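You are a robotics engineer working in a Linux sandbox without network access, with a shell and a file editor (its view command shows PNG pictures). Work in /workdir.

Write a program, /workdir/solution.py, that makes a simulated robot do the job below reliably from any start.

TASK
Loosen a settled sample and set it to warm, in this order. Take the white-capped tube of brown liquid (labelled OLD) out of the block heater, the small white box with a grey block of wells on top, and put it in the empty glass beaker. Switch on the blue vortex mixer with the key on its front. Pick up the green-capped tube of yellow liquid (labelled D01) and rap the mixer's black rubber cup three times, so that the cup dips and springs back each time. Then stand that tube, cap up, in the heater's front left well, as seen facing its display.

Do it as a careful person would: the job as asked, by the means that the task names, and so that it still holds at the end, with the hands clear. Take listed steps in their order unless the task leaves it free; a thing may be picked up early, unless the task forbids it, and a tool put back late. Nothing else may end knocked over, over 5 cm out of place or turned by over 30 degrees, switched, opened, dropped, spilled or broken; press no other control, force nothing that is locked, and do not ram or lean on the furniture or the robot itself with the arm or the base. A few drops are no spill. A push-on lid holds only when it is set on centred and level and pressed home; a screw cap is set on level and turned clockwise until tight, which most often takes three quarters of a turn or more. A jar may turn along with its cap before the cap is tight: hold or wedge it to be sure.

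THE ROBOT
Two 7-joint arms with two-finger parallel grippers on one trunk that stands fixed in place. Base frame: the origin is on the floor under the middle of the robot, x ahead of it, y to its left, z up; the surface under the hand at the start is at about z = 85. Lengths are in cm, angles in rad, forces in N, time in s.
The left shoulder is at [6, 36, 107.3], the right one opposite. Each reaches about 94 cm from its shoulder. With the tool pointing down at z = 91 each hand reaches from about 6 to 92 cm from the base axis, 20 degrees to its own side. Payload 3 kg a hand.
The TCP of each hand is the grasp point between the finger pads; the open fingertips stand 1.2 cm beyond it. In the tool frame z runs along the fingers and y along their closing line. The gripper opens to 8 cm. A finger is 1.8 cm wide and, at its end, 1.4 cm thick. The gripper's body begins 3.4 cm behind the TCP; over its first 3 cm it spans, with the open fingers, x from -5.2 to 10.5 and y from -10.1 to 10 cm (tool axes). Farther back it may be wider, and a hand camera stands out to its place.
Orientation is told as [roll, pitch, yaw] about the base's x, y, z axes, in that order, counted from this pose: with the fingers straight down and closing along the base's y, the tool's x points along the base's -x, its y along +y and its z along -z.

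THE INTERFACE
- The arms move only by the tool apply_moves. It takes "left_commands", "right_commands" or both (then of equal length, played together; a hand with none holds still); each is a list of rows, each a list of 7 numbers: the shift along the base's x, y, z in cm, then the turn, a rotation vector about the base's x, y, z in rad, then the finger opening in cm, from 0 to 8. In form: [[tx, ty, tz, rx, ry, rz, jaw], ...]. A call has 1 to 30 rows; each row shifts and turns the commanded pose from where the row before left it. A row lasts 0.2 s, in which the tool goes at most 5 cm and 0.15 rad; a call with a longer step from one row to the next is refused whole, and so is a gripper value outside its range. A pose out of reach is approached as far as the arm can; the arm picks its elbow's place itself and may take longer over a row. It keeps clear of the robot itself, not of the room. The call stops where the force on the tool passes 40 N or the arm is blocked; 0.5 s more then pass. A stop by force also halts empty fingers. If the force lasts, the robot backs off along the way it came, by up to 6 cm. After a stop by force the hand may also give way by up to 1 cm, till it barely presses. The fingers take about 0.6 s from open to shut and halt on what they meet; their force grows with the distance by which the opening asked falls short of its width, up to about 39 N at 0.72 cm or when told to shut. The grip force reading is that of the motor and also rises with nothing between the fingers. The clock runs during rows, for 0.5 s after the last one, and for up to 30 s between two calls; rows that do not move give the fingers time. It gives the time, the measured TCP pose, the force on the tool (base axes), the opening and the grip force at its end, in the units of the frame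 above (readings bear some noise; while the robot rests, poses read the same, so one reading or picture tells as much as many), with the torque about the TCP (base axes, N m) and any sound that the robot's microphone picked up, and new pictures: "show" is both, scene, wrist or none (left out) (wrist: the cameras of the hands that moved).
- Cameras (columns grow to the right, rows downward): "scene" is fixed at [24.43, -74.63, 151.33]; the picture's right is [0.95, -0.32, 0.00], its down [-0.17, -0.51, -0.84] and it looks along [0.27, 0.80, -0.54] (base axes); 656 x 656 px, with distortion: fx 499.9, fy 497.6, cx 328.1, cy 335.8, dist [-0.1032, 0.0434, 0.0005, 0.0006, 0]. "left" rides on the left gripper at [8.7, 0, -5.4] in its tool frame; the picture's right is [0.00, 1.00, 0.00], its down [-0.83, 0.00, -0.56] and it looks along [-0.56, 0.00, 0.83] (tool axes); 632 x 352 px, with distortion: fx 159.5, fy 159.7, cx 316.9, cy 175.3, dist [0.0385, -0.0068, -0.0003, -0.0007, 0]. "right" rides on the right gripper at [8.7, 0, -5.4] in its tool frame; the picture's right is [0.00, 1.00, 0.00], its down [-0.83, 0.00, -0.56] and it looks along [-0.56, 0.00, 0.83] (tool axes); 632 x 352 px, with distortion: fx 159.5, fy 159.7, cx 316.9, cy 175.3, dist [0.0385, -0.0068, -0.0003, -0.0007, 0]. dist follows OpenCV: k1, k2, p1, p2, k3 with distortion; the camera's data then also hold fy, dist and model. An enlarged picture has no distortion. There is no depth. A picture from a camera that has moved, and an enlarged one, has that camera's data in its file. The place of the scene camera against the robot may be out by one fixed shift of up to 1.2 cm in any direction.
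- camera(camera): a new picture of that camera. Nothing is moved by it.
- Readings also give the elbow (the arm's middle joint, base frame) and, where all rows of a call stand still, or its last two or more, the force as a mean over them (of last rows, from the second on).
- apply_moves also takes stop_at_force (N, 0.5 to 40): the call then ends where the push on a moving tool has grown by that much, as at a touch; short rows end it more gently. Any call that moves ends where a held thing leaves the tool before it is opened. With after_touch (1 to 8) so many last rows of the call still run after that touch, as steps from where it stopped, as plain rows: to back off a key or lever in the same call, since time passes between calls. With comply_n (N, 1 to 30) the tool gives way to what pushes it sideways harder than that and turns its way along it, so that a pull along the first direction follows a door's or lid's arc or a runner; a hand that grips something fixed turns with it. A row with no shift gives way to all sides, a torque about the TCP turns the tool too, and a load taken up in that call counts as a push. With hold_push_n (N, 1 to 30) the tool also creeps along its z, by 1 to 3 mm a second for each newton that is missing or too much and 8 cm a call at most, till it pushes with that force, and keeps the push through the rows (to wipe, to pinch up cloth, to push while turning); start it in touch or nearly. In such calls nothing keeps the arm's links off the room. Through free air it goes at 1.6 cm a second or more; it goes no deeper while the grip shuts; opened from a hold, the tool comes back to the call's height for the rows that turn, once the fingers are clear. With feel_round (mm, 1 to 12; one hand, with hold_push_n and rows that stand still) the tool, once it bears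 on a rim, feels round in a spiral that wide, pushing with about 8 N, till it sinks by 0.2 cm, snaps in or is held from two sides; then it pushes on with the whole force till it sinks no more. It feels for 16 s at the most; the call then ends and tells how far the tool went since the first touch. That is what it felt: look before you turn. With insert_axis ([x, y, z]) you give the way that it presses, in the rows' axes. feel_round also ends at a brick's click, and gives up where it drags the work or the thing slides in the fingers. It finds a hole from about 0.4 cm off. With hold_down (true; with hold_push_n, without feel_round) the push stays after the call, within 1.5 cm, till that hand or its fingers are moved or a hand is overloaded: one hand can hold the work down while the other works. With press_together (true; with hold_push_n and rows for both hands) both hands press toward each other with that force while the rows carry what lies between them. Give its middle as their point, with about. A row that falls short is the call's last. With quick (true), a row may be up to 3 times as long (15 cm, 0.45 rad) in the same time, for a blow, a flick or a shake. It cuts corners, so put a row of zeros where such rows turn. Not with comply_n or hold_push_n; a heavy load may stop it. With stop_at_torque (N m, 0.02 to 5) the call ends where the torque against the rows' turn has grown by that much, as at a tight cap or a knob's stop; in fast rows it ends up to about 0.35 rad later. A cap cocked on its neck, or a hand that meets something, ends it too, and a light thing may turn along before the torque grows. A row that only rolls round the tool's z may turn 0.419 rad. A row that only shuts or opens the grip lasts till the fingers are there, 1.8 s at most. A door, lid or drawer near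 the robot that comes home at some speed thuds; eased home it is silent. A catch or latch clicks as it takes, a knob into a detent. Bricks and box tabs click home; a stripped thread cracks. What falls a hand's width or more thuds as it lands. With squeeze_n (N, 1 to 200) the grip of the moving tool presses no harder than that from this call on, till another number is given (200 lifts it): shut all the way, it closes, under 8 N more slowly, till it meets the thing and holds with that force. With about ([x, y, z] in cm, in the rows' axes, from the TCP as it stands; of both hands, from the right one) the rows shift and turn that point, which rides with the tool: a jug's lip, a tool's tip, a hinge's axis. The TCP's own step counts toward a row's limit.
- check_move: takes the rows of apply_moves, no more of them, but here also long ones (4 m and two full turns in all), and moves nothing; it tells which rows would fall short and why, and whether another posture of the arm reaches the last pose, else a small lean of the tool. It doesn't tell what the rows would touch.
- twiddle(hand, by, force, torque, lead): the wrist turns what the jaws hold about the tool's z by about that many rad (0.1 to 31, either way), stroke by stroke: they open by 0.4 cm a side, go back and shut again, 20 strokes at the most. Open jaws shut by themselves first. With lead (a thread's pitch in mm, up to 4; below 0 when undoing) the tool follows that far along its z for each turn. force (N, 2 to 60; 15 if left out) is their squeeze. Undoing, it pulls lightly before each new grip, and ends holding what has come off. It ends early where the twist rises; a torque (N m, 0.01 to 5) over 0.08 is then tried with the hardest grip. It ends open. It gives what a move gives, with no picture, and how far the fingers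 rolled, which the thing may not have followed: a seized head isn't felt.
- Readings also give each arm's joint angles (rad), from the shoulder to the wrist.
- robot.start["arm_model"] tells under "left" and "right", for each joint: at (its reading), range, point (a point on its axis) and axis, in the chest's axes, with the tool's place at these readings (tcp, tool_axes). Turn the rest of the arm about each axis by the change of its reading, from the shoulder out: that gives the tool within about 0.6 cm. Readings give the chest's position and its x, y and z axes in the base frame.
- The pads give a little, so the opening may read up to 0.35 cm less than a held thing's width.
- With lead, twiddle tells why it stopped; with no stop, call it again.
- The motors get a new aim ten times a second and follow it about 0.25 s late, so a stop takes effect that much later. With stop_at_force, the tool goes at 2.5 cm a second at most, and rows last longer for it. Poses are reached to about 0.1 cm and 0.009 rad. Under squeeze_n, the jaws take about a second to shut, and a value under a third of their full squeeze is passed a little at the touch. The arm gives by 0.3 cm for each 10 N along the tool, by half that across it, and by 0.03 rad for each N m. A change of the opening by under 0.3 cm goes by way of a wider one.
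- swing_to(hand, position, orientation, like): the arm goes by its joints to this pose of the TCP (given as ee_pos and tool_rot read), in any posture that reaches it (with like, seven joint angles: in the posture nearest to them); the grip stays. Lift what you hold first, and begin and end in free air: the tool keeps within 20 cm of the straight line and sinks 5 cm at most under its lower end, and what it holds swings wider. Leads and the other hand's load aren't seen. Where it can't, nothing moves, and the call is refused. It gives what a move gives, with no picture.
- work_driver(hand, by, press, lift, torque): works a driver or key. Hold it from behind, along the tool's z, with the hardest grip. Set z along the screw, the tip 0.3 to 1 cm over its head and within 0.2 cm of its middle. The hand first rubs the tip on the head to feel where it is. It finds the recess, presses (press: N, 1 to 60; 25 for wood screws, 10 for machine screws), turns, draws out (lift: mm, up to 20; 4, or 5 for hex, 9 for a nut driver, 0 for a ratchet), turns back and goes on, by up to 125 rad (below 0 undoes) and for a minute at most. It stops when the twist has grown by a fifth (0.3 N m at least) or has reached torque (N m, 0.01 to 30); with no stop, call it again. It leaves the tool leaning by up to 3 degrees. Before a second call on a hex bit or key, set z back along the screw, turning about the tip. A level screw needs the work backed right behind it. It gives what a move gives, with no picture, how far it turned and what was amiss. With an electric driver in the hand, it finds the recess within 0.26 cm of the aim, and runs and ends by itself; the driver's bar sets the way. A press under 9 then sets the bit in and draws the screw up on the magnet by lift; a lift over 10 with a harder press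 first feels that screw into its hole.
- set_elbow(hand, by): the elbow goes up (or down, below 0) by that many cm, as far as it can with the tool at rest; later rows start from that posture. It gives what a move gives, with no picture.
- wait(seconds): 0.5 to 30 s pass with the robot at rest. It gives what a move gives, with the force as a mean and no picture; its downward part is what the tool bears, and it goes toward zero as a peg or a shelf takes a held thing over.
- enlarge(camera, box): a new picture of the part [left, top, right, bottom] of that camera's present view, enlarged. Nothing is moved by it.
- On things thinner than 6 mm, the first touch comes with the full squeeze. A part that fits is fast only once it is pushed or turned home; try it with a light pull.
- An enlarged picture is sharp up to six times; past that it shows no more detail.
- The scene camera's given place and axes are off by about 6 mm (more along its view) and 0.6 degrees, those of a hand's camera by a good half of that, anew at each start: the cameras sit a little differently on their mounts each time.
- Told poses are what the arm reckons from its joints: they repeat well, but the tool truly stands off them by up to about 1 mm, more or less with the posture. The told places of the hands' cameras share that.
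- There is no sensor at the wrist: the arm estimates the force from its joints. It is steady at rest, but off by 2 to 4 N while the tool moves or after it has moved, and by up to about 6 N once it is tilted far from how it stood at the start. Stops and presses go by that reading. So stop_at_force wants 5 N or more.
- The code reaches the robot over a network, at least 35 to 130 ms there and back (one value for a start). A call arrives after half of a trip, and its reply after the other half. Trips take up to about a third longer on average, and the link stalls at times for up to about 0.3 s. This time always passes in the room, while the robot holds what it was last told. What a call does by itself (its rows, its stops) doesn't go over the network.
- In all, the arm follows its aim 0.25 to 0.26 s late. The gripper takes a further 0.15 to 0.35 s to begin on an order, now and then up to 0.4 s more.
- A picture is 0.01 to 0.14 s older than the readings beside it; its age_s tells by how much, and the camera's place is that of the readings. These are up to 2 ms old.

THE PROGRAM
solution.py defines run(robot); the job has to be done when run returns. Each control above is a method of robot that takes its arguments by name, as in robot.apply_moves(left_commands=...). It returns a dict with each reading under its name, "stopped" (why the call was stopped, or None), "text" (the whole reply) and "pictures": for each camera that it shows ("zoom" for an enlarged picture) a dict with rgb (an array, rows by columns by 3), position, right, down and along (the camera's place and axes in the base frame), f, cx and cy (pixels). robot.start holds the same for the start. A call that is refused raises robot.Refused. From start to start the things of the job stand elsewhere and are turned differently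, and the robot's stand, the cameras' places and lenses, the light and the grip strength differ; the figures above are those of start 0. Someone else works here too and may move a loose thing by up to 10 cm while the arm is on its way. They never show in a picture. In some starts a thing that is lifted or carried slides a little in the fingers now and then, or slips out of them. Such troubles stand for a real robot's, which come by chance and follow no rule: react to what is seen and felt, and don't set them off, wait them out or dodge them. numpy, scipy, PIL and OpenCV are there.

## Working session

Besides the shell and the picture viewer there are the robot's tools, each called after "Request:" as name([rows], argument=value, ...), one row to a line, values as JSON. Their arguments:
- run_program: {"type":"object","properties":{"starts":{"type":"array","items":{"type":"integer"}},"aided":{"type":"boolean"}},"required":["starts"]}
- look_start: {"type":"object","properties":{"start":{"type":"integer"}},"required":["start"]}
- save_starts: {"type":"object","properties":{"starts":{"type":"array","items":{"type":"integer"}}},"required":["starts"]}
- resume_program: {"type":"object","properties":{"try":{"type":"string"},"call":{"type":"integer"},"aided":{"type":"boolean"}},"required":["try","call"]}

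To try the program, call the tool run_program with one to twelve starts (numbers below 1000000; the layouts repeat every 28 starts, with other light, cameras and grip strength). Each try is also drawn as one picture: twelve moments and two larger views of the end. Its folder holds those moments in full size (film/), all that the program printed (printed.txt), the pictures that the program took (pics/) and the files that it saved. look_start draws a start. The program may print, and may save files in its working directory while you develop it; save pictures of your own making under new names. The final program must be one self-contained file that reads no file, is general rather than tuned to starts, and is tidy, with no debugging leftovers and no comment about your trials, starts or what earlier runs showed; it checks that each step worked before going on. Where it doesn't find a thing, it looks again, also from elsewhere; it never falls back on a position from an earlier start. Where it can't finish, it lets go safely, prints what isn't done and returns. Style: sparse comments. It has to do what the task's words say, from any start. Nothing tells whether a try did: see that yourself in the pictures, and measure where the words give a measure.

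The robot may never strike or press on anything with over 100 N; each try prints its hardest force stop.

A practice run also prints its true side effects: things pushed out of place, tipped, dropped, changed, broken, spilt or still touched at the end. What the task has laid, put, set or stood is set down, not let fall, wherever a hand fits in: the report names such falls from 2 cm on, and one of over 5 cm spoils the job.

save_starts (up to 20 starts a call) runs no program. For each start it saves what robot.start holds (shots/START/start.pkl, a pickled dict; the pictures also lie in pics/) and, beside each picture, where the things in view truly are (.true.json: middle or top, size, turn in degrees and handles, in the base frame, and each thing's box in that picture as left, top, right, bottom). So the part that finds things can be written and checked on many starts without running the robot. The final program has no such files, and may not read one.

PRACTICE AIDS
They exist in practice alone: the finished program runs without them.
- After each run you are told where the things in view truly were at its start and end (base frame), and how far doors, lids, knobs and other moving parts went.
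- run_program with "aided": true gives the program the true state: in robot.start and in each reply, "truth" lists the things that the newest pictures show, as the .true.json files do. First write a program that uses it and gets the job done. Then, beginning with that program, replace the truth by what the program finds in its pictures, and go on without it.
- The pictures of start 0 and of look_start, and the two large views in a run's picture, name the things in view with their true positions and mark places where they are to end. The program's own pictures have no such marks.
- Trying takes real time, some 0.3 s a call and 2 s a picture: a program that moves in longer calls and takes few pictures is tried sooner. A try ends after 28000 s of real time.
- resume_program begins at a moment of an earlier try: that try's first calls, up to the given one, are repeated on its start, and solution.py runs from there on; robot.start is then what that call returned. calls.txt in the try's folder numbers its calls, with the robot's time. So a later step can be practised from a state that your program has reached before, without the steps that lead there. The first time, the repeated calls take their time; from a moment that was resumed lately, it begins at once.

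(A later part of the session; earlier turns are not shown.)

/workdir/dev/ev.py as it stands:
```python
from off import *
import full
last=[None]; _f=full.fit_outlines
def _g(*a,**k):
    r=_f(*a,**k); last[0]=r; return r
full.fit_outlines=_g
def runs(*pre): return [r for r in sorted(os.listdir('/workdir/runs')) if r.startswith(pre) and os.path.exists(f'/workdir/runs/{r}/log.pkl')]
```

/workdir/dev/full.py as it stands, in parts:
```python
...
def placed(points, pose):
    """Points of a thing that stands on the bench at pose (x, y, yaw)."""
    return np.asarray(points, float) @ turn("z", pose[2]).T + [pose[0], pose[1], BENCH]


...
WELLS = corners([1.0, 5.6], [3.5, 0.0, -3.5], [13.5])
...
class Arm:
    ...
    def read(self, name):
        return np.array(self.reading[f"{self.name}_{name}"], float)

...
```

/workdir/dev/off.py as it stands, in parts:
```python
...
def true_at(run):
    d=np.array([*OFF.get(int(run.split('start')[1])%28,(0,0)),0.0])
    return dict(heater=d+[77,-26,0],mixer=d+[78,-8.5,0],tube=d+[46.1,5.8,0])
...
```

Request:
run_program(starts=[1011,1012,1013,1014,1016,1018,1019,1021,1022])

```text
start 1011: the program ran to its end; ended at 149 s after 106 calls; force stops 0; side effects: none; picture: runs/017_start1011/film.png
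truly, at the start (base frame, cm): waste tube middle [78.0, -22.5, 98.5], turned -90.0 degrees; lab beaker middle [40.7, -16.5, 89.7], turned -93.0 degrees; vortex mixer key middle [70.9, -8.5, 87.6], slid to -0.0 (shut 0.0, open 0.2); test tube middle [46.1, 5.8, 91.2], turned -90.0 degrees; vortex cup middle [78.0, -8.5, 95.5], slid to -0.0 (shut 0.0, open 0.3); front left heater well top [78.0, -22.5, 92.6], turned -90.0 degrees; cell light button middle [60.8, 29.0, 114.0], slid to -0.0 (shut 0.0, open 0.2); tube cap middle [56.0, 10.0, 96.7], turned -118.0 degrees; tube cap middle [60.0, 5.8, 96.7], turned -43.0 degrees; tube cap middle [62.0, 14.1, 96.7], turned -136.0 degrees; tube cap middle [56.0, 16.2, 96.7], turned -140.0 degrees; tube cap middle [78.0, -22.5, 104.0], turned -90.0 degrees; tube cap middle [46.1, 5.8, 96.7], turned -90.0 degrees; bottle cap middle [53.0, -51.0, 97.6], turned -90.0 degrees; heater key middle [66.9, -30.7, 88.8], slid to -0.0 (shut 0.0, open 0.2); empty tube middle [56.0, 10.0, 91.2], turned -118.0 degrees
truly, at the end (base frame, cm): waste tube middle [40.8, -16.8, 91.3], turned -72.0 degrees; lab beaker middle [40.8, -16.6, 89.7], turned -93.0 degrees; vortex mixer key middle [70.9, -8.5, 87.6], slid to -0.0 (shut 0.0, open 0.2); test tube middle [77.9, -22.6, 98.5], turned -127.0 degrees; vortex cup middle [78.0, -8.5, 95.5], slid to -0.0 (shut 0.0, open 0.3); front left heater well top [78.0, -22.5, 92.6], turned -90.0 degrees; spray bottle trigger middle [48.3, -62.0, 107.5], turned to -0.0 degrees (shut 0.0, open 20.0); cell light button middle [60.8, 29.0, 114.0], slid to -0.0 (shut 0.0, open 0.2); bottle cap middle [53.0, -51.0, 97.6], turned -90.0 degrees; tube cap middle [40.8, -16.8, 96.8], turned -72.0 degrees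; sponge middle [31.5, -49.5, 86.6]; waste bottle middle [53.0, -51.0, 91.7], turned -90.0 degrees; spray bottle middle [52.0, -62.0, 98.5], turned 0.0 degrees; stirring rod middle [30.5, -20.0, 85.3], turned -84.0 degrees; tube cap middle [56.0, 16.2, 96.7], turned -140.0 degrees; centrifuge start key middle [62.8, -54.5, 94.0], slid to -0.0 (shut 0.0, open 0.2)
truly, parts that move: vortex mixer key slides from 0 (shut) to 2 (open) mm: -0 at the start, -0 to -0 on the way, -0 at the end; vortex cup slides from 0 (shut) to 3 (open) mm: -0 at the start, -0 to -0 on the way, -0 at the end; cell light button slides from 0 (shut) to 2 (open) mm: -0 at the start, -0 to -0 on the way, -0 at the end; heater key slides from 0 (shut) to 2 (open) mm: -0 at the start, -0 to -0 on the way, -0 at the end; spray bottle trigger turns from 0 (shut) to 20 (open) degrees: -0 at the start, -0 to -0 on the way, -0 at the end; centrifuge start key slides from 0 (shut) to 2 (open) mm: -0 at the start, -0 to -0 on the way, -0 at the end; centrifuge lid turns from 0 (shut) to 95 (open) degrees: -0 at the start, -0 to -0 on the way, -0 at the end; dispenser plunger slides from 0 (shut) to 28 (open) mm: -0 at the start, -0 to -0 on the way, -0 at the end
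DROP D01 grasp [ 46.   6. 107.]
Trying again: the tube has slipped out of the fingers.
All steps are done.

start 1012: the program ran to its end; ended at 123 s after 97 calls; force stops 0; side effects: none; picture: runs/017_start1012/film.png
truly, at the start (base frame, cm): waste tube middle [78.0, -22.5, 98.5], turned -90.0 degrees; lab beaker middle [54.8, -38.7, 89.7], turned -23.0 degrees; vortex mixer key middle [70.9, -8.5, 87.6], slid to -0.0 (shut 0.0, open 0.2); test tube middle [46.1, 5.8, 91.2], turned -90.0 degrees; vortex cup middle [78.0, -8.5, 95.5], slid to -0.0 (shut 0.0, open 0.3); front left heater well top [78.0, -22.5, 92.6], turned -90.0 degrees; cell light button middle [60.8, 29.0, 114.0], slid to -0.0 (shut 0.0, open 0.2); tube cap middle [62.0, 14.1, 96.7], turned -136.0 degrees; tube cap middle [60.0, 5.8, 96.7], turned -43.0 degrees; tube cap middle [56.0, 16.2, 96.7], turned -140.0 degrees; tube cap middle [56.0, 10.0, 96.7], turned -118.0 degrees; bottle cap middle [53.0, -51.0, 97.6], turned -90.0 degrees; spray bottle trigger middle [48.3, -62.0, 107.5], turned to -0.0 degrees (shut 0.0, open 20.0); balance tube middle [62.0, 14.1, 91.2], turned -136.0 degrees; empty tube middle [60.0, 5.8, 91.2], turned -43.0 degrees; empty tube middle [56.0, 16.2, 91.2], turned -140.0 degrees
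truly, at the end (base frame, cm): waste tube middle [59.5, -35.5, 90.9], turned -133.0 degrees; lab beaker middle [55.6, -38.7, 89.7], turned -23.0 degrees; vortex mixer key middle [70.9, -8.5, 87.6], slid to -0.0 (shut 0.0, open 0.2); test tube middle [46.1, 5.8, 91.2], turned -90.0 degrees; vortex cup middle [78.0, -8.5, 95.5], slid to -0.0 (shut 0.0, open 0.3); front left heater well top [78.0, -22.5, 92.6], turned -90.0 degrees; spray bottle trigger middle [48.3, -62.0, 107.5], turned to -0.0 degrees (shut 0.0, open 20.0); cell light button middle [60.8, 29.0, 114.0], slid to -0.0 (shut 0.0, open 0.2); bottle cap middle [53.0, -51.0, 97.6], turned -90.0 degrees; sponge middle [31.5, -49.5, 86.6]; tube cap middle [59.5, -35.5, 96.4], turned -133.0 degrees; waste bottle middle [53.0, -51.0, 91.7], turned -90.0 degrees; spray bottle middle [52.0, -62.0, 98.5], turned 0.0 degrees; tube cap middle [56.0, 16.2, 96.7], turned -140.0 degrees; stirring rod middle [30.5, -20.0, 85.3], turned -84.0 degrees; centrifuge start key middle [62.8, -54.5, 94.0], slid to -0.0 (shut 0.0, open 0.2)
truly, parts that move: vortex mixer key slides from 0 (shut) to 2 (open) mm: -0 at the start, -0 to -0 on the way, -0 at the end; vortex cup slides from 0 (shut) to 3 (open) mm: -0 at the start, -0 to -0 on the way, -0 at the end; cell light button slides from 0 (shut) to 2 (open) mm: -0 at the start, -0 to -0 on the way, -0 at the end; spray bottle trigger turns from 0 (shut) to 20 (open) degrees: -0 at the start, -0 to -0 on the way, -0 at the end; centrifuge start key slides from 0 (shut) to 2 (open) mm: -0 at the start, -0 to -0 on the way, -0 at the end; centrifuge lid turns from 0 (shut) to 95 (open) degrees: -0 at the start, -0 to -0 on the way, -0 at the end; centrifuge stop key slides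 from 0 (shut) to 2 (open) mm: -0 at the start, -0 to -0 on the way, -0 at the end; heater key slides from 0 (shut) to 2 (open) mm: -0 at the start, -0 to -0 on the way, -0 at the end
DROP OLD travel [ 59. -36. 107.]
Trying again: the tube has slipped out of the fingers.
Trying again: the fingers did not get hold of the tube.
Trying again: the fingers did not get hold of the tube.
Giving up: the fingers did not get hold of the tube.
Not done: put the OLD tube in the beaker; switch on the mixer; rap the cup three times with D01; stand D01 in the front left well.

start 1013: the program ran to its end; ended at 123 s after 97 calls; force stops 0; side effects: none; picture: runs/017_start1013/film.png
truly, at the start (base frame, cm): waste tube middle [78.0, -22.5, 98.5], turned -90.0 degrees; lab beaker middle [53.8, -5.0, 89.7], turned 113.0 degrees; vortex mixer key middle [70.9, -8.5, 87.6], slid to -0.0 (shut 0.0, open 0.2); test tube middle [46.1, 5.8, 91.2], turned -90.0 degrees; vortex cup middle [78.0, -8.5, 95.5], slid to -0.0 (shut 0.0, open 0.3); front left heater well top [78.0, -22.5, 92.6], turned -90.0 degrees; cell light button middle [60.9, 29.0, 114.0], slid to -0.0 (shut 0.0, open 0.2); tube cap middle [56.0, 16.2, 96.7], turned -140.0 degrees; tube cap middle [56.0, 9.9, 96.7], turned -118.0 degrees; tube cap middle [62.0, 14.1, 96.7], turned -136.0 degrees; tube cap middle [60.0, 5.8, 96.7], turned -43.0 degrees; tube cap middle [46.1, 5.8, 96.7], turned -90.0 degrees; empty tube middle [56.0, 16.2, 91.2], turned -140.0 degrees; empty tube middle [56.0, 9.9, 91.2], turned -118.0 degrees; balance tube middle [62.0, 14.1, 91.2], turned -136.0 degrees; empty tube middle [60.0, 5.8, 91.2], turned -43.0 degrees
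truly, at the end (base frame, cm): waste tube middle [54.8, -3.8, 91.1], turned -64.0 degrees; lab beaker middle [54.0, -5.0, 89.7], turned 112.0 degrees; vortex mixer key middle [70.9, -8.5, 87.6], slid to -0.0 (shut 0.0, open 0.2); test tube middle [78.1, -22.5, 98.5], turned -94.0 degrees; vortex cup middle [78.0, -8.5, 95.5], slid to -0.0 (shut 0.0, open 0.3); front left heater well top [78.0, -22.5, 92.6], turned -90.0 degrees; spray bottle trigger middle [48.3, -62.0, 107.5], turned to -0.0 degrees (shut 0.0, open 20.0); cell light button middle [60.9, 29.0, 114.0], slid to -0.0 (shut 0.0, open 0.2); bottle cap middle [53.0, -51.0, 97.6], turned -90.0 degrees; sponge middle [31.5, -49.5, 86.6]; waste bottle middle [53.0, -51.0, 91.7], turned -90.0 degrees; spray bottle middle [52.0, -62.0, 98.5], turned 0.0 degrees; stirring rod middle [30.5, -20.0, 85.3], turned -84.0 degrees; tube cap middle [56.0, 16.1, 96.7], turned -140.0 degrees; centrifuge start key middle [62.8, -54.5, 94.0], slid to -0.0 (shut 0.0, open 0.2)
truly, parts that move: vortex mixer key slides from 0 (shut) to 2 (open) mm: -0 at the start, -0 to -0 on the way, -0 at the end; vortex cup slides from 0 (shut) to 3 (open) mm: -0 at the start, -0 to -0 on the way, -0 at the end; cell light button slides from 0 (shut) to 2 (open) mm: -0 at the start, -0 to -0 on the way, -0 at the end; heater key slides from 0 (shut) to 2 (open) mm: -0 at the start, -0 to -0 on the way, -0 at the end; spray bottle trigger turns from 0 (shut) to 20 (open) degrees: -0 at the start, -0 to -0 on the way, -0 at the end; centrifuge start key slides from 0 (shut) to 2 (open) mm: -0 at the start, -0 to -0 on the way, -0 at the end; centrifuge lid turns from 0 (shut) to 95 (open) degrees: -0 at the start, -0 to -0 on the way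, -0 at the end; dispenser plunger slides from 0 (shut) to 28 (open) mm: -0 at the start, -0 to -0 on the way, -0 at the end
DROP OLD grasp [ 78. -23. 108.]
Trying again: the tube has slipped out of the fingers.
All steps are done.

start 1014: the program ran to its end; ended at 148 s after 110 calls; force stops 0; side effects: none; picture: runs/017_start1014/film.png
truly, at the start (base frame, cm): waste tube middle [78.0, -22.5, 98.5], turned -90.0 degrees; lab beaker middle [50.1, -4.1, 89.7], turned 82.0 degrees; vortex mixer key middle [70.9, -8.5, 87.6], slid to -0.0 (shut 0.0, open 0.2); test tube middle [46.1, 5.8, 91.2], turned -90.0 degrees; vortex cup middle [78.0, -8.5, 95.5], slid to -0.0 (shut 0.0, open 0.3); front left heater well top [78.0, -22.5, 92.6], turned -90.0 degrees; cell light button middle [60.9, 29.0, 114.0], slid to -0.0 (shut 0.0, open 0.2); tube cap middle [56.0, 16.2, 96.7], turned -140.0 degrees; tube cap middle [56.0, 9.9, 96.7], turned -118.0 degrees; tube cap middle [46.1, 5.8, 96.7], turned -90.0 degrees; tube cap middle [62.0, 14.1, 96.7], turned -136.0 degrees; tube cap middle [60.0, 5.8, 96.7], turned -43.0 degrees; empty tube middle [56.0, 16.2, 91.2], turned -140.0 degrees; empty tube middle [56.0, 9.9, 91.2], turned -118.0 degrees; tube cap middle [78.0, -22.5, 104.0], turned -90.0 degrees; balance tube middle [62.0, 14.1, 91.2], turned -136.0 degrees
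truly, at the end (base frame, cm): waste tube middle [49.1, -4.5, 91.1], turned -68.0 degrees; lab beaker middle [50.2, -4.1, 89.7], turned 82.0 degrees; vortex mixer key middle [70.9, -8.5, 87.6], slid to -0.0 (shut 0.0, open 0.2); test tube middle [77.9, -22.6, 98.5], turned -67.0 degrees; vortex cup middle [78.0, -8.5, 95.5], slid to -0.0 (shut 0.0, open 0.3); front left heater well top [78.0, -22.5, 92.6], turned -90.0 degrees; spray bottle trigger middle [48.3, -62.0, 107.5], turned to -0.0 degrees (shut 0.0, open 20.0); cell light button middle [60.9, 29.0, 114.0], slid to -0.0 (shut 0.0, open 0.2); bottle cap middle [53.0, -51.0, 97.6], turned -90.0 degrees; sponge middle [31.5, -49.5, 86.6]; waste bottle middle [53.0, -51.0, 91.7], turned -90.0 degrees; spray bottle middle [52.0, -62.0, 98.5], turned 0.0 degrees; stirring rod middle [30.5, -20.0, 85.3], turned -84.0 degrees; tube cap middle [56.0, 16.2, 96.7], turned -140.0 degrees; centrifuge start key middle [62.8, -54.5, 94.0], slid to -0.0 (shut 0.0, open 0.2)
truly, parts that move: vortex mixer key slides from 0 (shut) to 2 (open) mm: -0 at the start, -0 to -0 on the way, -0 at the end; vortex cup slides from 0 (shut) to 3 (open) mm: -0 at the start, -0 to -0 on the way, -0 at the end; cell light button slides from 0 (shut) to 2 (open) mm: -0 at the start, -0 to -0 on the way, -0 at the end; heater key slides from 0 (shut) to 2 (open) mm: -0 at the start, -0 to -0 on the way, -0 at the end; spray bottle trigger turns from 0 (shut) to 20 (open) degrees: -0 at the start, -0 to -0 on the way, -0 at the end; centrifuge start key slides from 0 (shut) to 2 (open) mm: -0 at the start, -0 to -0 on the way, -0 at the end; centrifuge lid turns from 0 (shut) to 95 (open) degrees: -0 at the start, -0 to -0 on the way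, -0 at the end; dispenser plunger slides from 0 (shut) to 28 (open) mm: -0 at the start, -0 to -0 on the way, -0 at the end
DROP OLD travel [ 59. -10. 107.]
Trying again: the tube has slipped out of the fingers.
All steps are done.

start 1016: the program ran to its end; ended at 130 s after 97 calls; force stops 0; side effects: none; picture: runs/017_start1016/film.png
truly, at the start (base frame, cm): waste tube middle [78.0, -27.5, 98.5], turned -90.0 degrees; lab beaker middle [52.2, -34.4, 89.7], turned -118.0 degrees; vortex mixer key middle [70.9, -13.5, 87.6], slid to -0.0 (shut 0.0, open 0.2); test tube middle [46.1, 0.8, 91.2], turned -90.0 degrees; vortex cup middle [78.0, -13.5, 95.5], slid to -0.0 (shut 0.0, open 0.3); front left heater well top [78.0, -27.5, 92.6], turned -90.0 degrees; cell light button middle [60.9, 24.0, 114.0], slid to -0.0 (shut 0.0, open 0.2); tube cap middle [46.1, 0.8, 96.7], turned -90.0 degrees; tube cap middle [56.0, 4.9, 96.7], turned -118.0 degrees; tube cap middle [56.0, 11.2, 96.7], turned -140.0 degrees; tube cap middle [60.0, 0.8, 96.7], turned -43.0 degrees; tube cap middle [62.0, 9.1, 96.7], turned -136.0 degrees; empty tube middle [56.0, 4.9, 91.2], turned -118.0 degrees; empty tube middle [56.0, 11.2, 91.2], turned -140.0 degrees; empty tube middle [60.0, 0.8, 91.2], turned -43.0 degrees; balance tube middle [62.0, 9.1, 91.2], turned -136.0 degrees
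truly, at the end (base frame, cm): waste tube middle [52.0, -34.5, 91.3], turned -95.0 degrees; lab beaker middle [52.2, -34.3, 89.7], turned -118.0 degrees; vortex mixer key middle [70.9, -13.5, 87.6], slid to -0.0 (shut 0.0, open 0.2); test tube middle [77.9, -27.6, 98.5], turned -151.0 degrees; vortex cup middle [78.0, -13.5, 95.5], slid to -0.0 (shut 0.0, open 0.3); front left heater well top [78.0, -27.5, 92.6], turned -90.0 degrees; tube cap middle [52.0, -34.5, 96.8], turned -95.0 degrees; cell light button middle [60.9, 24.0, 114.0], slid to -0.0 (shut 0.0, open 0.2); spray bottle trigger middle [48.3, -67.0, 107.5], turned to -0.0 degrees (shut 0.0, open 20.0); bottle cap middle [53.0, -56.0, 97.6], turned -90.0 degrees; sponge middle [31.5, -54.5, 86.6]; stirring rod middle [30.5, -25.0, 85.3], turned -84.0 degrees; waste bottle middle [53.0, -56.0, 91.7], turned -90.0 degrees; spray bottle middle [52.0, -67.0, 98.5], turned 0.0 degrees
truly, parts that move: vortex mixer key slides from 0 (shut) to 2 (open) mm: -0 at the start, -0 to -0 on the way, -0 at the end; vortex cup slides from 0 (shut) to 3 (open) mm: -0 at the start, -0 to -0 on the way, -0 at the end; cell light button slides from 0 (shut) to 2 (open) mm: -0 at the start, -0 to -0 on the way, -0 at the end; spray bottle trigger turns from 0 (shut) to 20 (open) degrees: -0 at the start, -0 to -0 on the way, -0 at the end; heater key slides from 0 (shut) to 2 (open) mm: -0 at the start, -0 to -0 on the way, -0 at the end; centrifuge start key slides from 0 (shut) to 2 (open) mm: -0 at the start, -0 to -0 on the way, -0 at the end; centrifuge lid turns from 0 (shut) to 95 (open) degrees: -0 at the start, -0 to -0 on the way, -0 at the end; dispenser plunger slides from 0 (shut) to 28 (open) mm: -0 at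 the start, -0 to -0 on the way, -0 at the end
DROP D01 travel [ 62.  -6. 108.]
Trying again: the tube has slipped out of the fingers.
All steps are done.

start 1018: the program ran to its end; ended at 142 s after 101 calls; force stops 0; side effects: none; picture: runs/017_start1018/film.png
truly, at the start (base frame, cm): waste tube middle [83.0, -17.5, 98.5], turned -90.0 degrees; lab beaker middle [51.1, -25.1, 89.7], turned -155.0 degrees; vortex mixer key middle [75.9, -3.5, 87.6], slid to -0.0 (shut 0.0, open 0.2); test tube middle [51.1, 10.8, 91.2], turned -90.0 degrees; vortex cup middle [83.0, -3.5, 95.5], slid to -0.0 (shut 0.0, open 0.3); front left heater well top [83.0, -17.5, 92.6], turned -90.0 degrees; tube cap middle [51.1, 10.8, 96.7], turned -90.0 degrees; cell light button middle [65.9, 34.0, 114.0], slid to -0.0 (shut 0.0, open 0.2); tube cap middle [61.0, 21.2, 96.7], turned -140.0 degrees; tube cap middle [61.0, 14.9, 96.7], turned -118.0 degrees; tube cap middle [67.0, 19.1, 96.7], turned -136.0 degrees; tube cap middle [65.0, 10.8, 96.7], turned -43.0 degrees; empty tube middle [61.0, 21.2, 91.2], turned -140.0 degrees; empty tube middle [61.0, 14.9, 91.2], turned -118.0 degrees; balance tube middle [67.0, 19.1, 91.2], turned -136.0 degrees; empty tube middle [65.0, 10.8, 91.2], turned -43.0 degrees
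truly, at the end (base frame, cm): waste tube middle [51.1, -25.1, 91.3], turned -104.0 degrees; lab beaker middle [51.1, -25.2, 89.7], turned -155.0 degrees; vortex mixer key middle [75.9, -3.5, 87.6], slid to -0.0 (shut 0.0, open 0.2); test tube middle [82.9, -17.6, 98.5], turned -123.0 degrees; vortex cup middle [83.0, -3.5, 95.5], slid to -0.0 (shut 0.0, open 0.3); front left heater well top [83.0, -17.5, 92.6], turned -90.0 degrees; spray bottle trigger middle [53.3, -57.0, 107.5], turned to -0.0 degrees (shut 0.0, open 20.0); cell light button middle [65.9, 34.0, 114.0], slid to -0.0 (shut 0.0, open 0.2); tube cap middle [51.1, -25.1, 96.8], turned -104.0 degrees; bottle cap middle [58.0, -46.0, 97.6], turned -90.0 degrees; sponge middle [36.5, -44.5, 86.6]; spray bottle middle [57.0, -57.0, 98.5], turned 0.0 degrees; waste bottle middle [58.0, -46.0, 91.7], turned -90.0 degrees; tube cap middle [61.0, 21.2, 96.7], turned -140.0 degrees
truly, parts that move: vortex mixer key slides from 0 (shut) to 2 (open) mm: -0 at the start, -0 to -0 on the way, -0 at the end; vortex cup slides from 0 (shut) to 3 (open) mm: -0 at the start, -0 to -0 on the way, -0 at the end; cell light button slides from 0 (shut) to 2 (open) mm: -0 at the start, -0 to -0 on the way, -0 at the end; spray bottle trigger turns from 0 (shut) to 20 (open) degrees: -0 at the start, -0 to -0 on the way, -0 at the end; heater key slides from 0 (shut) to 2 (open) mm: -0 at the start, -0 to -0 on the way, -0 at the end; centrifuge start key slides from 0 (shut) to 2 (open) mm: -0 at the start, -0 to -0 on the way, -0 at the end; centrifuge lid turns from 0 (shut) to 95 (open) degrees: -0 at the start, -0 to -0 on the way, -0 at the end; centrifuge stop key slides from 0 (shut) to 2 (open) mm: -0 at the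 start, -0 to -0 on the way, -0 at the end
DROP OLD travel [ 70. -21. 108.]
Trying again: the tube has slipped out of the fingers.
All steps are done.

start 1019: the program ran to its end; ended at 91 s after 70 calls; force stops 0; side effects: none; picture: runs/017_start1019/film.png
truly, at the start (base frame, cm): waste tube middle [78.0, -12.5, 98.5], turned -90.0 degrees; lab beaker middle [52.3, -19.2, 89.7], turned 60.0 degrees; vortex mixer key middle [70.9, 1.5, 87.6], slid to -0.0 (shut 0.0, open 0.2); test tube middle [46.1, 15.8, 91.2], turned -90.0 degrees; vortex cup middle [78.0, 1.5, 95.5], slid to -0.0 (shut 0.0, open 0.3); front left heater well top [78.0, -12.5, 92.6], turned -90.0 degrees; cell light button middle [60.8, 39.0, 114.0], slid to -0.0 (shut 0.0, open 0.2); stem thermometer middle [82.9, -19.5, 101.4], turned -90.0 degrees; tube cap middle [78.0, -12.5, 104.0], turned -90.0 degrees; centrifuge lid middle [77.8, -41.0, 102.8], turned to -0.0 degrees (shut 0.0, open 95.0); bottle cap middle [53.0, -41.0, 97.6], turned -90.0 degrees; tube cap middle [56.0, 20.0, 96.7], turned -118.0 degrees; tube cap middle [46.1, 15.8, 96.7], turned -90.0 degrees; dummy tube middle [82.6, -19.5, 98.5], turned -90.0 degrees; tube cap middle [56.0, 26.2, 96.7], turned -140.0 degrees; tube cap middle [60.0, 15.8, 96.7], turned -43.0 degrees
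truly, at the end (base frame, cm): waste tube middle [59.6, -12.4, 85.9], turned -96.0 degrees; lab beaker middle [52.3, -19.2, 89.7], turned 60.0 degrees; vortex mixer key middle [70.9, 1.5, 87.6], slid to -0.0 (shut 0.0, open 0.2); test tube middle [46.1, 15.8, 91.2], turned -90.0 degrees; vortex cup middle [78.0, 1.5, 95.5], slid to -0.0 (shut 0.0, open 0.3); front left heater well top [78.0, -12.5, 92.6], turned -90.0 degrees; spray bottle trigger middle [48.3, -52.0, 107.5], turned to -0.0 degrees (shut 0.0, open 20.0); cell light button middle [60.8, 39.0, 114.0], slid to -0.0 (shut 0.0, open 0.2); bottle cap middle [53.0, -41.0, 97.6], turned -90.0 degrees; sponge middle [31.5, -39.5, 86.6]; spray bottle middle [52.0, -52.0, 98.5], turned 0.0 degrees; tube cap middle [56.0, 26.2, 96.7], turned -140.0 degrees; tube cap middle [46.1, 15.8, 96.7], turned -90.0 degrees; waste bottle middle [53.0, -41.0, 91.7], turned -90.0 degrees; tube cap middle [56.0, 20.0, 96.7], turned -118.0 degrees; empty tube middle [56.0, 26.2, 91.2], turned -140.0 degrees
truly, parts that move: vortex mixer key slides from 0 (shut) to 2 (open) mm: -0 at the start, -0 to -0 on the way, -0 at the end; vortex cup slides from 0 (shut) to 3 (open) mm: -0 at the start, -0 to -0 on the way, -0 at the end; cell light button slides from 0 (shut) to 2 (open) mm: -0 at the start, -0 to -0 on the way, -0 at the end; centrifuge lid turns from 0 (shut) to 95 (open) degrees: -0 at the start, -0 to -0 on the way, -0 at the end; centrifuge start key slides from 0 (shut) to 2 (open) mm: -0 at the start, -0 to -0 on the way, -0 at the end; heater key slides from 0 (shut) to 2 (open) mm: -0 at the start, -0 to -0 on the way, -0 at the end; spray bottle trigger turns from 0 (shut) to 20 (open) degrees: -0 at the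 start, -0 to -0 on the way, -0 at the end; centrifuge stop key slides from 0 (shut) to 2 (open) mm: -0 at the start, -0 to -0 on the way, -0 at the end
DROP OLD travel [ 66. -13. 112.]
Trying again: the tube has slipped out of the fingers.
Trying again: no hand can reach the fallen tube.
Trying again: no hand can reach the fallen tube.
Giving up: no hand can reach the fallen tube.
Not done: put the OLD tube in the beaker; switch on the mixer; rap the cup three times with D01; stand D01 in the front left well.

start 1021: the program ran to its end; ended at 303 s after 276 calls; force stops 0; side effects: tube d01 was dropped, not set down; picture: runs/017_start1021/film.png
truly, at the start (base frame, cm): waste tube middle [78.0, -12.5, 98.5], turned -90.0 degrees; lab beaker middle [53.6, -15.5, 89.7], turned -4.0 degrees; vortex mixer key middle [70.9, 1.5, 87.6], slid to -0.0 (shut 0.0, open 0.2); test tube middle [46.1, 15.8, 91.2], turned -90.0 degrees; vortex cup middle [78.0, 1.5, 95.5], slid to -0.0 (shut 0.0, open 0.3); front left heater well top [78.0, -12.5, 92.6], turned -90.0 degrees; cell light button middle [60.9, 39.0, 114.0], slid to -0.0 (shut 0.0, open 0.2); tube cap middle [56.0, 26.2, 96.7], turned -140.0 degrees; tube cap middle [56.0, 19.9, 96.7], turned -118.0 degrees; tube cap middle [62.0, 24.1, 96.7], turned -136.0 degrees; tube cap middle [60.0, 15.8, 96.7], turned -43.0 degrees; tube cap middle [46.1, 15.8, 96.7], turned -90.0 degrees; empty tube middle [56.0, 26.2, 91.2], turned -140.0 degrees; empty tube middle [56.0, 19.9, 91.2], turned -118.0 degrees; balance tube middle [62.0, 24.1, 91.2], turned -136.0 degrees; empty tube middle [60.0, 15.8, 91.2], turned -43.0 degrees
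truly, at the end (base frame, cm): waste tube middle [53.9, -15.4, 91.3], turned -84.0 degrees; lab beaker middle [53.6, -15.3, 89.7], turned -3.0 degrees; vortex mixer key middle [70.9, 1.5, 87.6], slid to -0.0 (shut 0.0, open 0.2); test tube middle [59.5, 10.0, 90.9], turned -96.0 degrees; vortex cup middle [78.0, 1.5, 95.5], slid to -0.0 (shut 0.0, open 0.3); front left heater well top [78.0, -12.5, 92.6], turned -90.0 degrees; spray bottle trigger middle [48.3, -52.0, 107.5], turned to -0.0 degrees (shut 0.0, open 20.0); cell light button middle [60.9, 39.0, 114.0], slid to -0.0 (shut 0.0, open 0.2); bottle cap middle [53.0, -41.0, 97.6], turned -90.0 degrees; sponge middle [31.5, -39.5, 86.6]; spray bottle middle [52.0, -52.0, 98.5], turned 0.0 degrees; tube cap middle [56.0, 26.2, 96.7], turned -140.0 degrees; waste bottle middle [53.0, -41.0, 91.7], turned -90.0 degrees; tube cap middle [56.0, 19.9, 96.7], turned -118.0 degrees; tube cap middle [53.9, -15.4, 96.8], turned -84.0 degrees; empty tube middle [56.0, 26.2, 91.2], turned -140.0 degrees
truly, parts that move: vortex mixer key slides from 0 (shut) to 2 (open) mm: -0 at the start, -0 to -0 on the way, -0 at the end; vortex cup slides from 0 (shut) to 3 (open) mm: -0 at the start, -0 to -0 on the way, -0 at the end; cell light button slides from 0 (shut) to 2 (open) mm: -0 at the start, -0 to -0 on the way, -0 at the end; spray bottle trigger turns from 0 (shut) to 20 (open) degrees: -0 at the start, -0 to -0 on the way, -0 at the end; centrifuge start key slides from 0 (shut) to 2 (open) mm: -0 at the start, -0 to -0 on the way, -0 at the end; heater key slides from 0 (shut) to 2 (open) mm: -0 at the start, -0 to -0 on the way, -0 at the end; centrifuge lid turns from 0 (shut) to 95 (open) degrees: -0 at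 the start, -0 to -0 on the way, -0 at the end; centrifuge stop key slides from 0 (shut) to 2 (open) mm: -0 at the start, -0 to -0 on the way, -0 at the end
DROP D01 travel [ 59.  10. 108.]
Trying again: the tube has slipped out of the fingers.
Trying again: D01 does not go into the well.
Trying again: D01 does not go into the well.
Trying again: D01 does not go into the well.
Giving up: D01 does not go into the well.
Not done: stand D01 in the front left well.

start 1022: the program ran to its end; ended at 146 s after 103 calls; force stops 0; side effects: none; picture: runs/017_start1022/film.png
truly, at the start (base frame, cm): waste tube middle [78.0, -22.5, 98.5], turned -90.0 degrees; lab beaker middle [47.0, -41.6, 89.7], turned 106.0 degrees; vortex mixer key middle [70.9, -8.5, 87.6], slid to -0.0 (shut 0.0, open 0.2); test tube middle [46.1, 5.8, 91.2], turned -90.0 degrees; vortex cup middle [78.0, -8.5, 95.5], slid to -0.0 (shut 0.0, open 0.3); front left heater well top [78.0, -22.5, 92.6], turned -90.0 degrees; cell light button middle [60.8, 29.0, 114.0], slid to -0.0 (shut 0.0, open 0.2); tube cap middle [62.0, 14.1, 96.7], turned -136.0 degrees; tube cap middle [60.0, 5.8, 96.7], turned -43.0 degrees; tube cap middle [56.0, 10.0, 96.7], turned -118.0 degrees; tube cap middle [56.0, 16.2, 96.7], turned -140.0 degrees; tube cap middle [46.1, 5.8, 96.7], turned -90.0 degrees; balance tube middle [62.0, 14.1, 91.2], turned -136.0 degrees; empty tube middle [60.0, 5.8, 91.2], turned -43.0 degrees; empty tube middle [56.0, 10.0, 91.2], turned -118.0 degrees; bottle cap middle [53.0, -51.0, 97.6], turned -90.0 degrees
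truly, at the end (base frame, cm): waste tube middle [47.1, -41.6, 91.3], turned -118.0 degrees; lab beaker middle [47.1, -41.7, 89.7], turned 106.0 degrees; vortex mixer key middle [70.9, -8.5, 87.6], slid to -0.0 (shut 0.0, open 0.2); test tube middle [78.0, -22.5, 98.5], turned -61.0 degrees; vortex cup middle [78.0, -8.5, 95.5], slid to -0.0 (shut 0.0, open 0.3); front left heater well top [78.0, -22.5, 92.6], turned -90.0 degrees; tube cap middle [47.1, -41.6, 96.8], turned -118.0 degrees; spray bottle trigger middle [48.3, -62.0, 107.5], turned to -0.0 degrees (shut 0.0, open 20.0); cell light button middle [60.8, 29.0, 114.0], slid to -0.0 (shut 0.0, open 0.2); bottle cap middle [53.0, -51.0, 97.6], turned -90.0 degrees; sponge middle [31.5, -49.5, 86.6]; waste bottle middle [53.0, -51.0, 91.7], turned -90.0 degrees; spray bottle middle [52.0, -62.0, 98.5], turned 0.0 degrees; stirring rod middle [30.5, -20.0, 85.3], turned -84.0 degrees; tube cap middle [56.0, 16.2, 96.7], turned -140.0 degrees; centrifuge start key middle [62.8, -54.5, 94.0], slid to -0.0 (shut 0.0, open 0.2)
truly, parts that move: vortex mixer key slides from 0 (shut) to 2 (open) mm: -0 at the start, -0 to -0 on the way, -0 at the end; vortex cup slides from 0 (shut) to 3 (open) mm: -0 at the start, -0 to -0 on the way, -0 at the end; cell light button slides from 0 (shut) to 2 (open) mm: -0 at the start, -0 to -0 on the way, -0 at the end; spray bottle trigger turns from 0 (shut) to 20 (open) degrees: -0 at the start, -0 to -0 on the way, -0 at the end; heater key slides from 0 (shut) to 2 (open) mm: -0 at the start, -0 to -0 on the way, -0 at the end; centrifuge start key slides from 0 (shut) to 2 (open) mm: -0 at the start, -0 to -0 on the way, -0 at the end; centrifuge lid turns from 0 (shut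) to 95 (open) degrees: -0 at the start, -0 to -0 on the way, -0 at the end; dispenser plunger slides from 0 (shut) to 28 (open) mm: -0 at the start, -0 to -0 on the way, -0 at the end
DROP D01 travel [ 78. -17. 109.]
Trying again: the tube has slipped out of the fingers.
All steps are done.
```

```bash
cd /workdir/runs; sed -n '/DROP/,$p' 017_start1012/log.txt | grep -v fit_outl | cut -c1-210 | tr -d "'" | sed -n '1,60p' | grep -v "look_round\|enlarge"; echo; sed -n '/stray_tube/,$p' 017_start1021/log.txt | cut -c1-230 | tr -d "'" | head -70
```

```text
DROP 0 travel [59.44, -35.51, 106.59] thud
33 41.4 r [_dropping, go] 1 [59.44, -35.51, 106.59] F [-0.2, -0.1, 0.6] o 0.0 15.4   []
34 42.2 r [_dropping, rise] 1 [59.36, -35.47, 108.58] F [-0.2, 0.1, -2.6] o 0.0 15.7   []
35 43.4 r [_dropping, go] 3 [59.41, -35.51, 115.05] F [-0.2, 1.3, -0.6] o 0.0 15.9   []
36 45.1 r [_dropping, go] 6 [40.03, -29.93, 122.98] F [-0.8, 2.4, 0.1] o 8.0 0.1   []
    fit_mixer -> [78.27, -8.11, -0.72]
42 48.3 r [_dropping, go] 7 [66.0, -36.05, 123.09] F [-0.4, 1.0, 0.7] o 8.0 0.0   []
44 51.5 r [_dropping, go] 9 [65.92, -5.07, 123.03] F [0.2, 2.2, -0.3] o 8.0 0.1   []
46 53.6 r [_dropping, go] 7 [42.01, -5.01, 122.93] F [-2.5, -1.0, 0.0] o 8.0 0.0   []
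    stray_tube -> [59.3, -35.58, 85.0] [0.0, 0.0, 1.0]
    plan reach the fallen tube 4.22 right [-0.42, 0.0, -0.91] 0
48 59.9 r [_dropping, go] 14 [56.62, -35.28, 99.92] F [-1.2, 2.3, -1.8] o 4.0 0.1   []
49 60.6 r [_dropping, go] 1 [56.77, -35.54, 99.93] F [-1.8, 3.8, -1.4] o 4.0 0.1   []
50 61.4 r [_dropping, go] 1 [57.39, -35.62, 98.64] F [-2.4, 1.7, 0.0] o 4.0 0.0   []
51 63.8 r [_dropping, ease] 10 [58.93, -35.54, 95.96] F [-0.7, 0.9, 1.7] o 4.0 0.0  stopped in row 9 (right hand): the force on the tool changed by as much as was asked; the commanded pose now lies on the r
52 64.8 r [_dropping, ease] 4 [59.09, -35.55, 95.94] F [-2.6, 1.4, 2.2] o 4.0 0.0  stopped in row 2 (right hand): the force on the tool changed by as much as was asked; the commanded pose now lies on the ro
53 65.6 r [_dropping, grip, release] 1 [59.1, -35.57, 95.94] F [-2.3, 1.8, 4.0] o 3.98 0.1   []
54 67.1 r [_dropping, go] 4 [56.89, -35.49, 100.4] F [0.0, 0.6, -1.2] o 4.0 0.0   []
55 67.9 r [_dropping, rise] 1 [56.85, -35.58, 102.44] F [0.5, -0.2, -1.9] o 4.0 0.1   []
56 69.4 r [_dropping, go] 5 [56.87, -35.62, 115.03] F [-2.6, 0.7, -0.4] o 4.0 0.0   []
57 71.0 r [_dropping, go] 5 [39.99, -29.95, 122.92] F [-0.1, 1.9, -0.3] o 8.0 0.1   []
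    fit_mixer -> [78.24, -8.11, -0.61]
63 74.2 r [_dropping, go] 7 [65.93, -35.84, 123.14] F [-0.2, -0.1, 1.8] o 8.0 0.1   []
65 76.6 r [_dropping, go] 9 [65.93, -5.19, 122.92] F [0.5, 1.2, 0.2] o 8.0 0.1   []
67 78.8 r [_dropping, go] 7 [41.94, -4.89, 123.03] F [0.0, 3.3, -2.2] o 8.0 0.0   []
    stray_tube -> [59.15, -35.5, 85.0] [0.0, 0.0, 1.0]
    plan reach the fallen tube 9.08 right [-0.64, 0.0, -0.77] 15
69 84.3 r [_dropping, go] 14 [55.4, -36.45, 99.07] F [-2.0, 1.1, -0.9] o 4.0 0.0   []
70 85.8 r [_dropping, go] 1 [56.37, -36.22, 97.91] F [-2.9, 0.0, -1.3] o 4.0 0.1   []
71 88.0 r [_dropping, ease] 9 [58.17, -35.77, 95.98] F [-1.5, 0.9, 3.3] o 4.0 0.3  stopped in row 8 (right hand): the force on the tool changed by as much as was asked; the commanded pose now lies on the ro
72 89.1 r [_dropping, ease] 4 [58.33, -35.69, 95.94] F [0.1, 1.0, 1.4] o 4.0 0.1  stopped in row 3 (right hand): the force on the tool changed by as much as was asked; the commanded pose now lies on the row
73 90.6 r [_dropping, grip, release] 1 [58.42, -35.62, 95.94] F [0.4, 1.6, 2.9] o 4.01 0.3   []
74 92.0 r [_dropping, go] 4 [55.27, -36.46, 99.71] F [-1.9, 1.4, -1.2] o 4.0 0.1   []
75 92.8 r [_dropping, rise] 1 [55.26, -36.43, 101.69] F [-1.8, 0.8, -1.1] o 4.0 0.0   []
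76 94.3 r [_dropping, go] 5 [55.29, -36.41, 115.09] F [0.3, 0.4, -2.1] o 4.0 0.1   []
77 95.9 r [_dropping, go] 5 [39.95, -30.05, 122.86] F [1.4, -0.3, -0.8] o 8.0 0.2   []
    fit_mixer -> [78.2, -8.12, -0.53]
83 100.0 r [_dropping, go] 7 [65.89, -36.06, 123.06] F [1.0, 2.4, 0.6] o 8.0 0.1   []

    stray_tube -> [59.48, 9.93, 85.0] [0.0, 0.0, 1.0]
    plan reach the fallen tube 1.41 right [-0.82, 0.0, -0.57] 55
76 112.4 r [_dropping, go] 13 [56.8, 5.87, 97.97] F [0.4, -0.1, -0.5] o 4.0 0.1   []
77 113.2 r [_dropping, go] 1 [57.27, 6.97, 97.09] F [-1.6, -0.4, -0.2] o 4.0 0.1   []
78 115.7 r [_dropping, ease] 10 [59.45, 9.97, 94.4] F [-1.7, -0.5, -0.8] o 4.0 0.0   []
79 117.3 r [_dropping, grip, grasp] 1 [59.44, 9.99, 94.41] F [-1.0, 0.3, -0.5] o 1.55 28.6   []
80 119.2 r [_dropping, go] 7 [59.49, 9.98, 104.9] F [0.4, 0.1, -1.4] o 1.55 27.6   []
    plan reach the cup 0.0 27.5 [0.0, 0.0, 1.0]
81 121.5 r [_dropping, go] 7 [78.37, 1.74, 107.74] F [-1.6, -0.4, 0.2] o 1.55 28.1   []
82 enlarge [zoom, see_hold, rap]
83 enlarge [zoom, see_hold, rap]
    fit_outlines -> [-0.14, -0.1, 0.04, 0.25, -0.0] [0.69, 0.92]
    fit_held_tube -> [7.88, 0.01, 5.25] [-0.82, -0.0, -0.58]
84 enlarge [zoom, rap, attempt]
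    fit_outlines -> [77.77, 1.46, -0.04] [0.79]
    fit_cup -> [77.77, 1.46, -0.87]
85 122.6 r [_dropping, go] 1 [78.09, 1.47, 106.4] F [1.7, 0.2, -1.0] o 1.55 28.4   []
86 123.9 r [_dropping, rap, attempt] 4 [78.04, 1.61, 106.32] F [-0.2, 1.0, -1.3] o 1.55 28.3 click  
87 125.3 r [_dropping, rap, attempt] 4 [77.93, 1.52, 106.36] F [-0.4, -0.5, -0.9] o 1.55 28.5 click  
88 126.6 r [_dropping, rap, attempt] 4 [78.04, 1.64, 106.37] F [-0.4, -1.2, -0.1] o 1.55 29.1 click  
89 127.4 r [_dropping, go] 1 [77.91, 1.56, 107.75] F [1.1, 2.3, -2.9] o 1.55 28.5   []
    plan reach the well 0.0 18.06
90 129.7 r [_dropping, go] 5 [78.24, -12.32, 109.44] F [-0.3, -0.2, -1.5] o 1.55 28.5   []
91 enlarge [zoom, see_hold, stand_in_well]
92 enlarge [zoom, see_hold, stand_in_well]
    fit_outlines -> [-1.6, -0.02, -0.06, 0.03, 0.01] [0.71, 0.96]
    fit_held_tube -> [7.8, 0.02, 5.48] [-0.8, -0.0, -0.6]
93 enlarge [zoom, see_wells, stand_in_well]
    fit_outlines -> [76.56, -16.03, -0.37] [0.92, 1.0, 0.83, 0.75, 0.67, 0.27, 0.1]
    fit_wells -> [76.56, -16.03, -0.37]
94 131.7 r [_dropping, go] 1 [77.92, -12.68, 108.71] F [1.1, 0.0, -0.7] o 1.55 28.2   []
95 132.4 r [_dropping, stand_in_well] 1 [77.84, -12.44, 108.51] F [-1.1, -0.5, 0.4] o 1.55 27.6   []
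96 134.7 r [_dropping, ease] 13 [77.97, -12.53, 105.68] F [2.1, -1.1, 0.6] o 1.55 28.3  stopped in row 9 (right hand): the force on the tool changed by as much as was asked; the commanded pose now lies on the rows line, as fa
97 135.9 r [_dropping, ease] 8 [77.98, -12.5, 105.68] F [-0.8, -1.7, -0.3] o 1.55 28.5  stopped in row 3 (right hand): the force on the tool changed by as much as was asked; the commanded pose now lies on the rows line, as fa
98 137.3 r [_dropping, go] 4 [77.9, -12.47, 109.47] F [-0.6, -1.8, -2.7] o 1.55 28.4   []
    plan reach the well 0.0 18.15
99 138.1 r [_dropping, go] 1 [77.75, -12.41, 109.52] F [0.1, -1.3, -1.2] o 1.55 28.3   []
100 enlarge [zoom, see_hold, stand_in_well]
101 enlarge [zoom, see_hold, stand_in_well]
    fit_outlines -> [-1.66, 0.32, -0.01, 0.03, -0.01] [0.79, 1.0]
    fit_held_tube -> [7.66, -0.02, 5.68] [-0.78, 0.0, -0.62]
102 enlarge [zoom, see_wells, stand_in_well]
    fit_outlines -> [76.58, -16.01, -0.38] [1.0, 1.0, 0.94, 0.75, 0.67, 0.21, 0.08]
    fit_wells -> [76.58, -16.01, -0.38]
103 140.2 r [_dropping, go] 1 [78.0, -12.45, 108.64] F [0.4, -0.3, -0.7] o 1.55 28.4   []
104 141.0 r [_dropping, stand_in_well] 1 [77.88, -12.33, 108.55] F [-0.7, -1.6, 1.0] o 1.55 28.0   []
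105 143.3 r [_dropping, ease] 14 [77.97, -12.53, 105.7] F [3.2, -0.5, 1.8] o 1.55 28.5  stopped in row 9 (right hand): the force on the tool changed by as much as was asked; the commanded pose now lies on the rows line, as fa
106 144.5 r [_dropping, ease] 8 [77.98, -12.57, 105.7] F [2.8, -0.5, 0.0] o 1.55 28.6  stopped in row 3 (right hand): the force on the tool changed by as much as was asked; the commanded pose now lies on the rows line, as far
107 145.9 r [_dropping, go] 4 [77.82, -12.43, 109.52] F [-0.2, -1.2, -2.6] o 1.55 28.0   []
    plan reach the well 0.0 18.16
108 146.7 r [_dropping, go] 1 [77.91, -12.43, 109.48] F [-0.7, -0.3, -1.1] o 1.55 28.2   []
109 enlarge [zoom, see_hold, stand_in_well]
110 enlarge [zoom, see_hold, stand_in_well]
    fit_outlines -> [-1.13, -0.02, 0.03, -0.04, -0.0] [0.79, 0.96]
    fit_held_tube -> [7.5, -0.02, 5.85] [-0.77, 0.0, -0.64]
111 enlarge [zoom, see_wells, stand_in_well]
    fit_outlines -> [76.59, -16.02, -0.37] [1.0, 1.0, 1.0, 0.85, 0.79, 0.33, 0.29]
    fit_wells -> [76.59, -16.02, -0.37]
112 147.9 r [_dropping, go] 1 [77.98, -12.54, 108.77] F [-0.8, -1.0, 0.0] o 1.55 27.8   []
113 148.7 r [_dropping, stand_in_well] 1 [77.87, -12.37, 108.48] F [0.3, -0.1, -1.0] o 1.55 27.9   []
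114 150.9 r [_dropping, ease] 13 [77.94, -12.59, 105.68] F [1.6, 1.0, 1.8] o 1.55 28.5  stopped in row 8 (right hand): the force on the tool changed by as much as was asked; the commanded pose now lies on the rows line, as fa
115 152.1 r [_dropping, ease] 8 [77.97, -12.57, 105.67] F [0.9, -0.3, 1.2] o 1.55 27.9  stopped in row 4 (right hand): the force on the tool changed by as much as was asked; the commanded pose now lies on the rows line, as fa
116 153.6 r [_dropping, go] 4 [77.82, -12.48, 109.51] F [0.5, 0.7, -2.1] o 1.55 28.2   []
    plan reach the well 0.0 18.15
117 154.4 r [_dropping, go] 1 [77.91, -12.46, 109.49] F [-0.9, -0.1, -0.6] o 1.55 27.9   []
118 enlarge [zoom, see_hold, stand_in_well]
119 enlarge [zoom, see_hold, stand_in_well]
    fit_outlines -> [-1.34, -0.03, 0.01, -0.01, 0.0] [0.79, 0.98]
    fit_held_tube -> [7.35, -0.02, 6.02] [-0.76, 0.0, -0.65]
120 enlarge [zoom, see_wells, stand_in_well]
```

```bash
cd /workdir/dev; cat > s5.py <<'E'
from ev import *
import re,sys
for run in runs(*sys.argv[1:]):
    L=open(f'/workdir/runs/{run}/log.txt').read().split('\n')
    k=[i for i,l in enumerate(L) if 'see_wells' in l and 'stand_in_well' in l]
    if not k: continue
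    w=[l for l in L[k[0]:] if 'fit_wells ->' in l][0]; h=[l for l in L[:k[0]] if 'fit_held_tube ->' in l][-1]
    if 'None' in w+h: print(run,w,h); continue
    w=np.array(eval(w.split('->')[1])); a,b=[np.array(eval(x)) for x in re.findall(r'\[.*?\]',h)]
    err=placed(WELLS[0],w)-placed(WELLS[0],true_at(run)['heater'])
    z=[(re.findall(r'\[[-\d., ]*\]',l)[0].split(',')[-1][:-1],'stop' if 'stopped' in l else '') for l in L[k[0]:] if ("'lower'" in l or "'ease'" in l)]
    print(run,err[:2],'tilt %.0f'%np.degrees(np.arctan2(-b[0],-b[2])),'perp %.2f y %.2f'%(np.cross(a,b)[1],a[1]),*[x+y for x,y in z[:4]])
E
python3 s5.py 012 013 014 016 017
```

```text
012_start21     fit_wells -> None     fit_held_tube -> [4.28, 0.01, 8.2] [-0.45, 0.0, -0.89]<string>:1: SyntaxWarning: list indices must be integers or slices, not tuple; perhaps you missed a comma?
Traceback (most recent call last):
  File "/workdir/dev/s5.py", line 9, in <module>
    w=np.array(eval(w.split('->')[1])); a,b=[np.array(eval(x)) for x in re.findall(r'\[.*?\]',h)]
               ~~~~^^^^^^^^^^^^^^^^^^
  File "<string>", line 1, in <module>
TypeError: list indices must be integers or slices, not tuple
```

```bash
cd /workdir/dev; sed -i "s/w=np.array(eval(w.split('->')\[1\]))/w=np.array(eval(re.findall(r'\\\\[.*?\\\\]',w)[0]))/" s5.py; python3 s5.py 012 013 014 016 017
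```

```text
012_start21     fit_wells -> None     fit_held_tube -> [4.28, 0.01, 8.2] [-0.45, 0.0, -0.89]
012_start4 [-0.   -0.19] tilt 38 perp -0.01 y 0.06
012_start5     fit_wells -> None     fit_held_tube -> None
013_start20 [0.02 0.01] tilt 30 perp 0.28 y 0.05  108.54  102.06
013_start30     fit_wells -> [81.76, -11.05, 0.36] [1.0, 1.0, 1.0, 0.0, 0.0, 0.0]     fit_held_tube -> None
013_start31 [-0.19 -0.02] tilt 31 perp 0.10 y -0.03  108.39  102.01
013_start34 [-0.07 -0.18] tilt 31 perp 0.24 y -0.05  108.28  101.96
013_start36 [-0.3  -0.03] tilt 30 perp 0.02 y -0.02  108.5  102.07
013_start42 [-0.19 -0.06] tilt 30 perp 0.04 y -0.01  108.47  102.06
014_start101 [-0.21 -0.03] tilt 33 perp 0.11 y -0.01  101.96
014_start202 [-0.27  0.04] tilt 31 perp -0.08 y -0.03  101.96
014_start24 [-0.34 -0.03] tilt 50 perp 0.10 y -0.01  102.19
014_start30 [-0.27 -0.04] tilt 37 perp 0.04 y 0.06  102.06
014_start303 [-0.08 -0.04] tilt 31 perp 0.25 y 0.07  102.07
014_start404 [-0.18 -0.07] tilt 31 perp 0.17 y 0.07  101.98
014_start606 [-0.15 -0.11] tilt 27 perp 0.24 y -0.03  101.99
014_start7 [ 0.04 -0.15] tilt 32 perp 0.31 y -0.01  102.02
014_start707 [ 0.01 -0.06] tilt 32 perp 0.31 y -0.03  101.98
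016_start1015 [-0.08 -0.06] tilt 31 perp 0.17 y 0.04  101.92
017_start1011 [-0.14 -0.07] tilt 32 perp 0.04 y 0.04  102.03
017_start1013 [-0.25 -0.13] tilt 32 perp 0.04 y -0.05  102.02
017_start1014 [-0.05 -0.19] tilt 32 perp 0.34 y -0.02  102.09
017_start1016 [-0.27  0.06] tilt 40 perp 0.45 y -0.03  102.14
017_start1018 [-0.07 -0.15] tilt 31 perp 0.18 y -0.01  102.05
017_start1021 [-0.42 -0.04] tilt 53 perp 0.30 y 0.02  105.68stop  105.68stop  105.7stop  105.7stop
017_start1022 [-0.26 -0.08] tilt 30 perp 0.16 y 0.06  102.15
```

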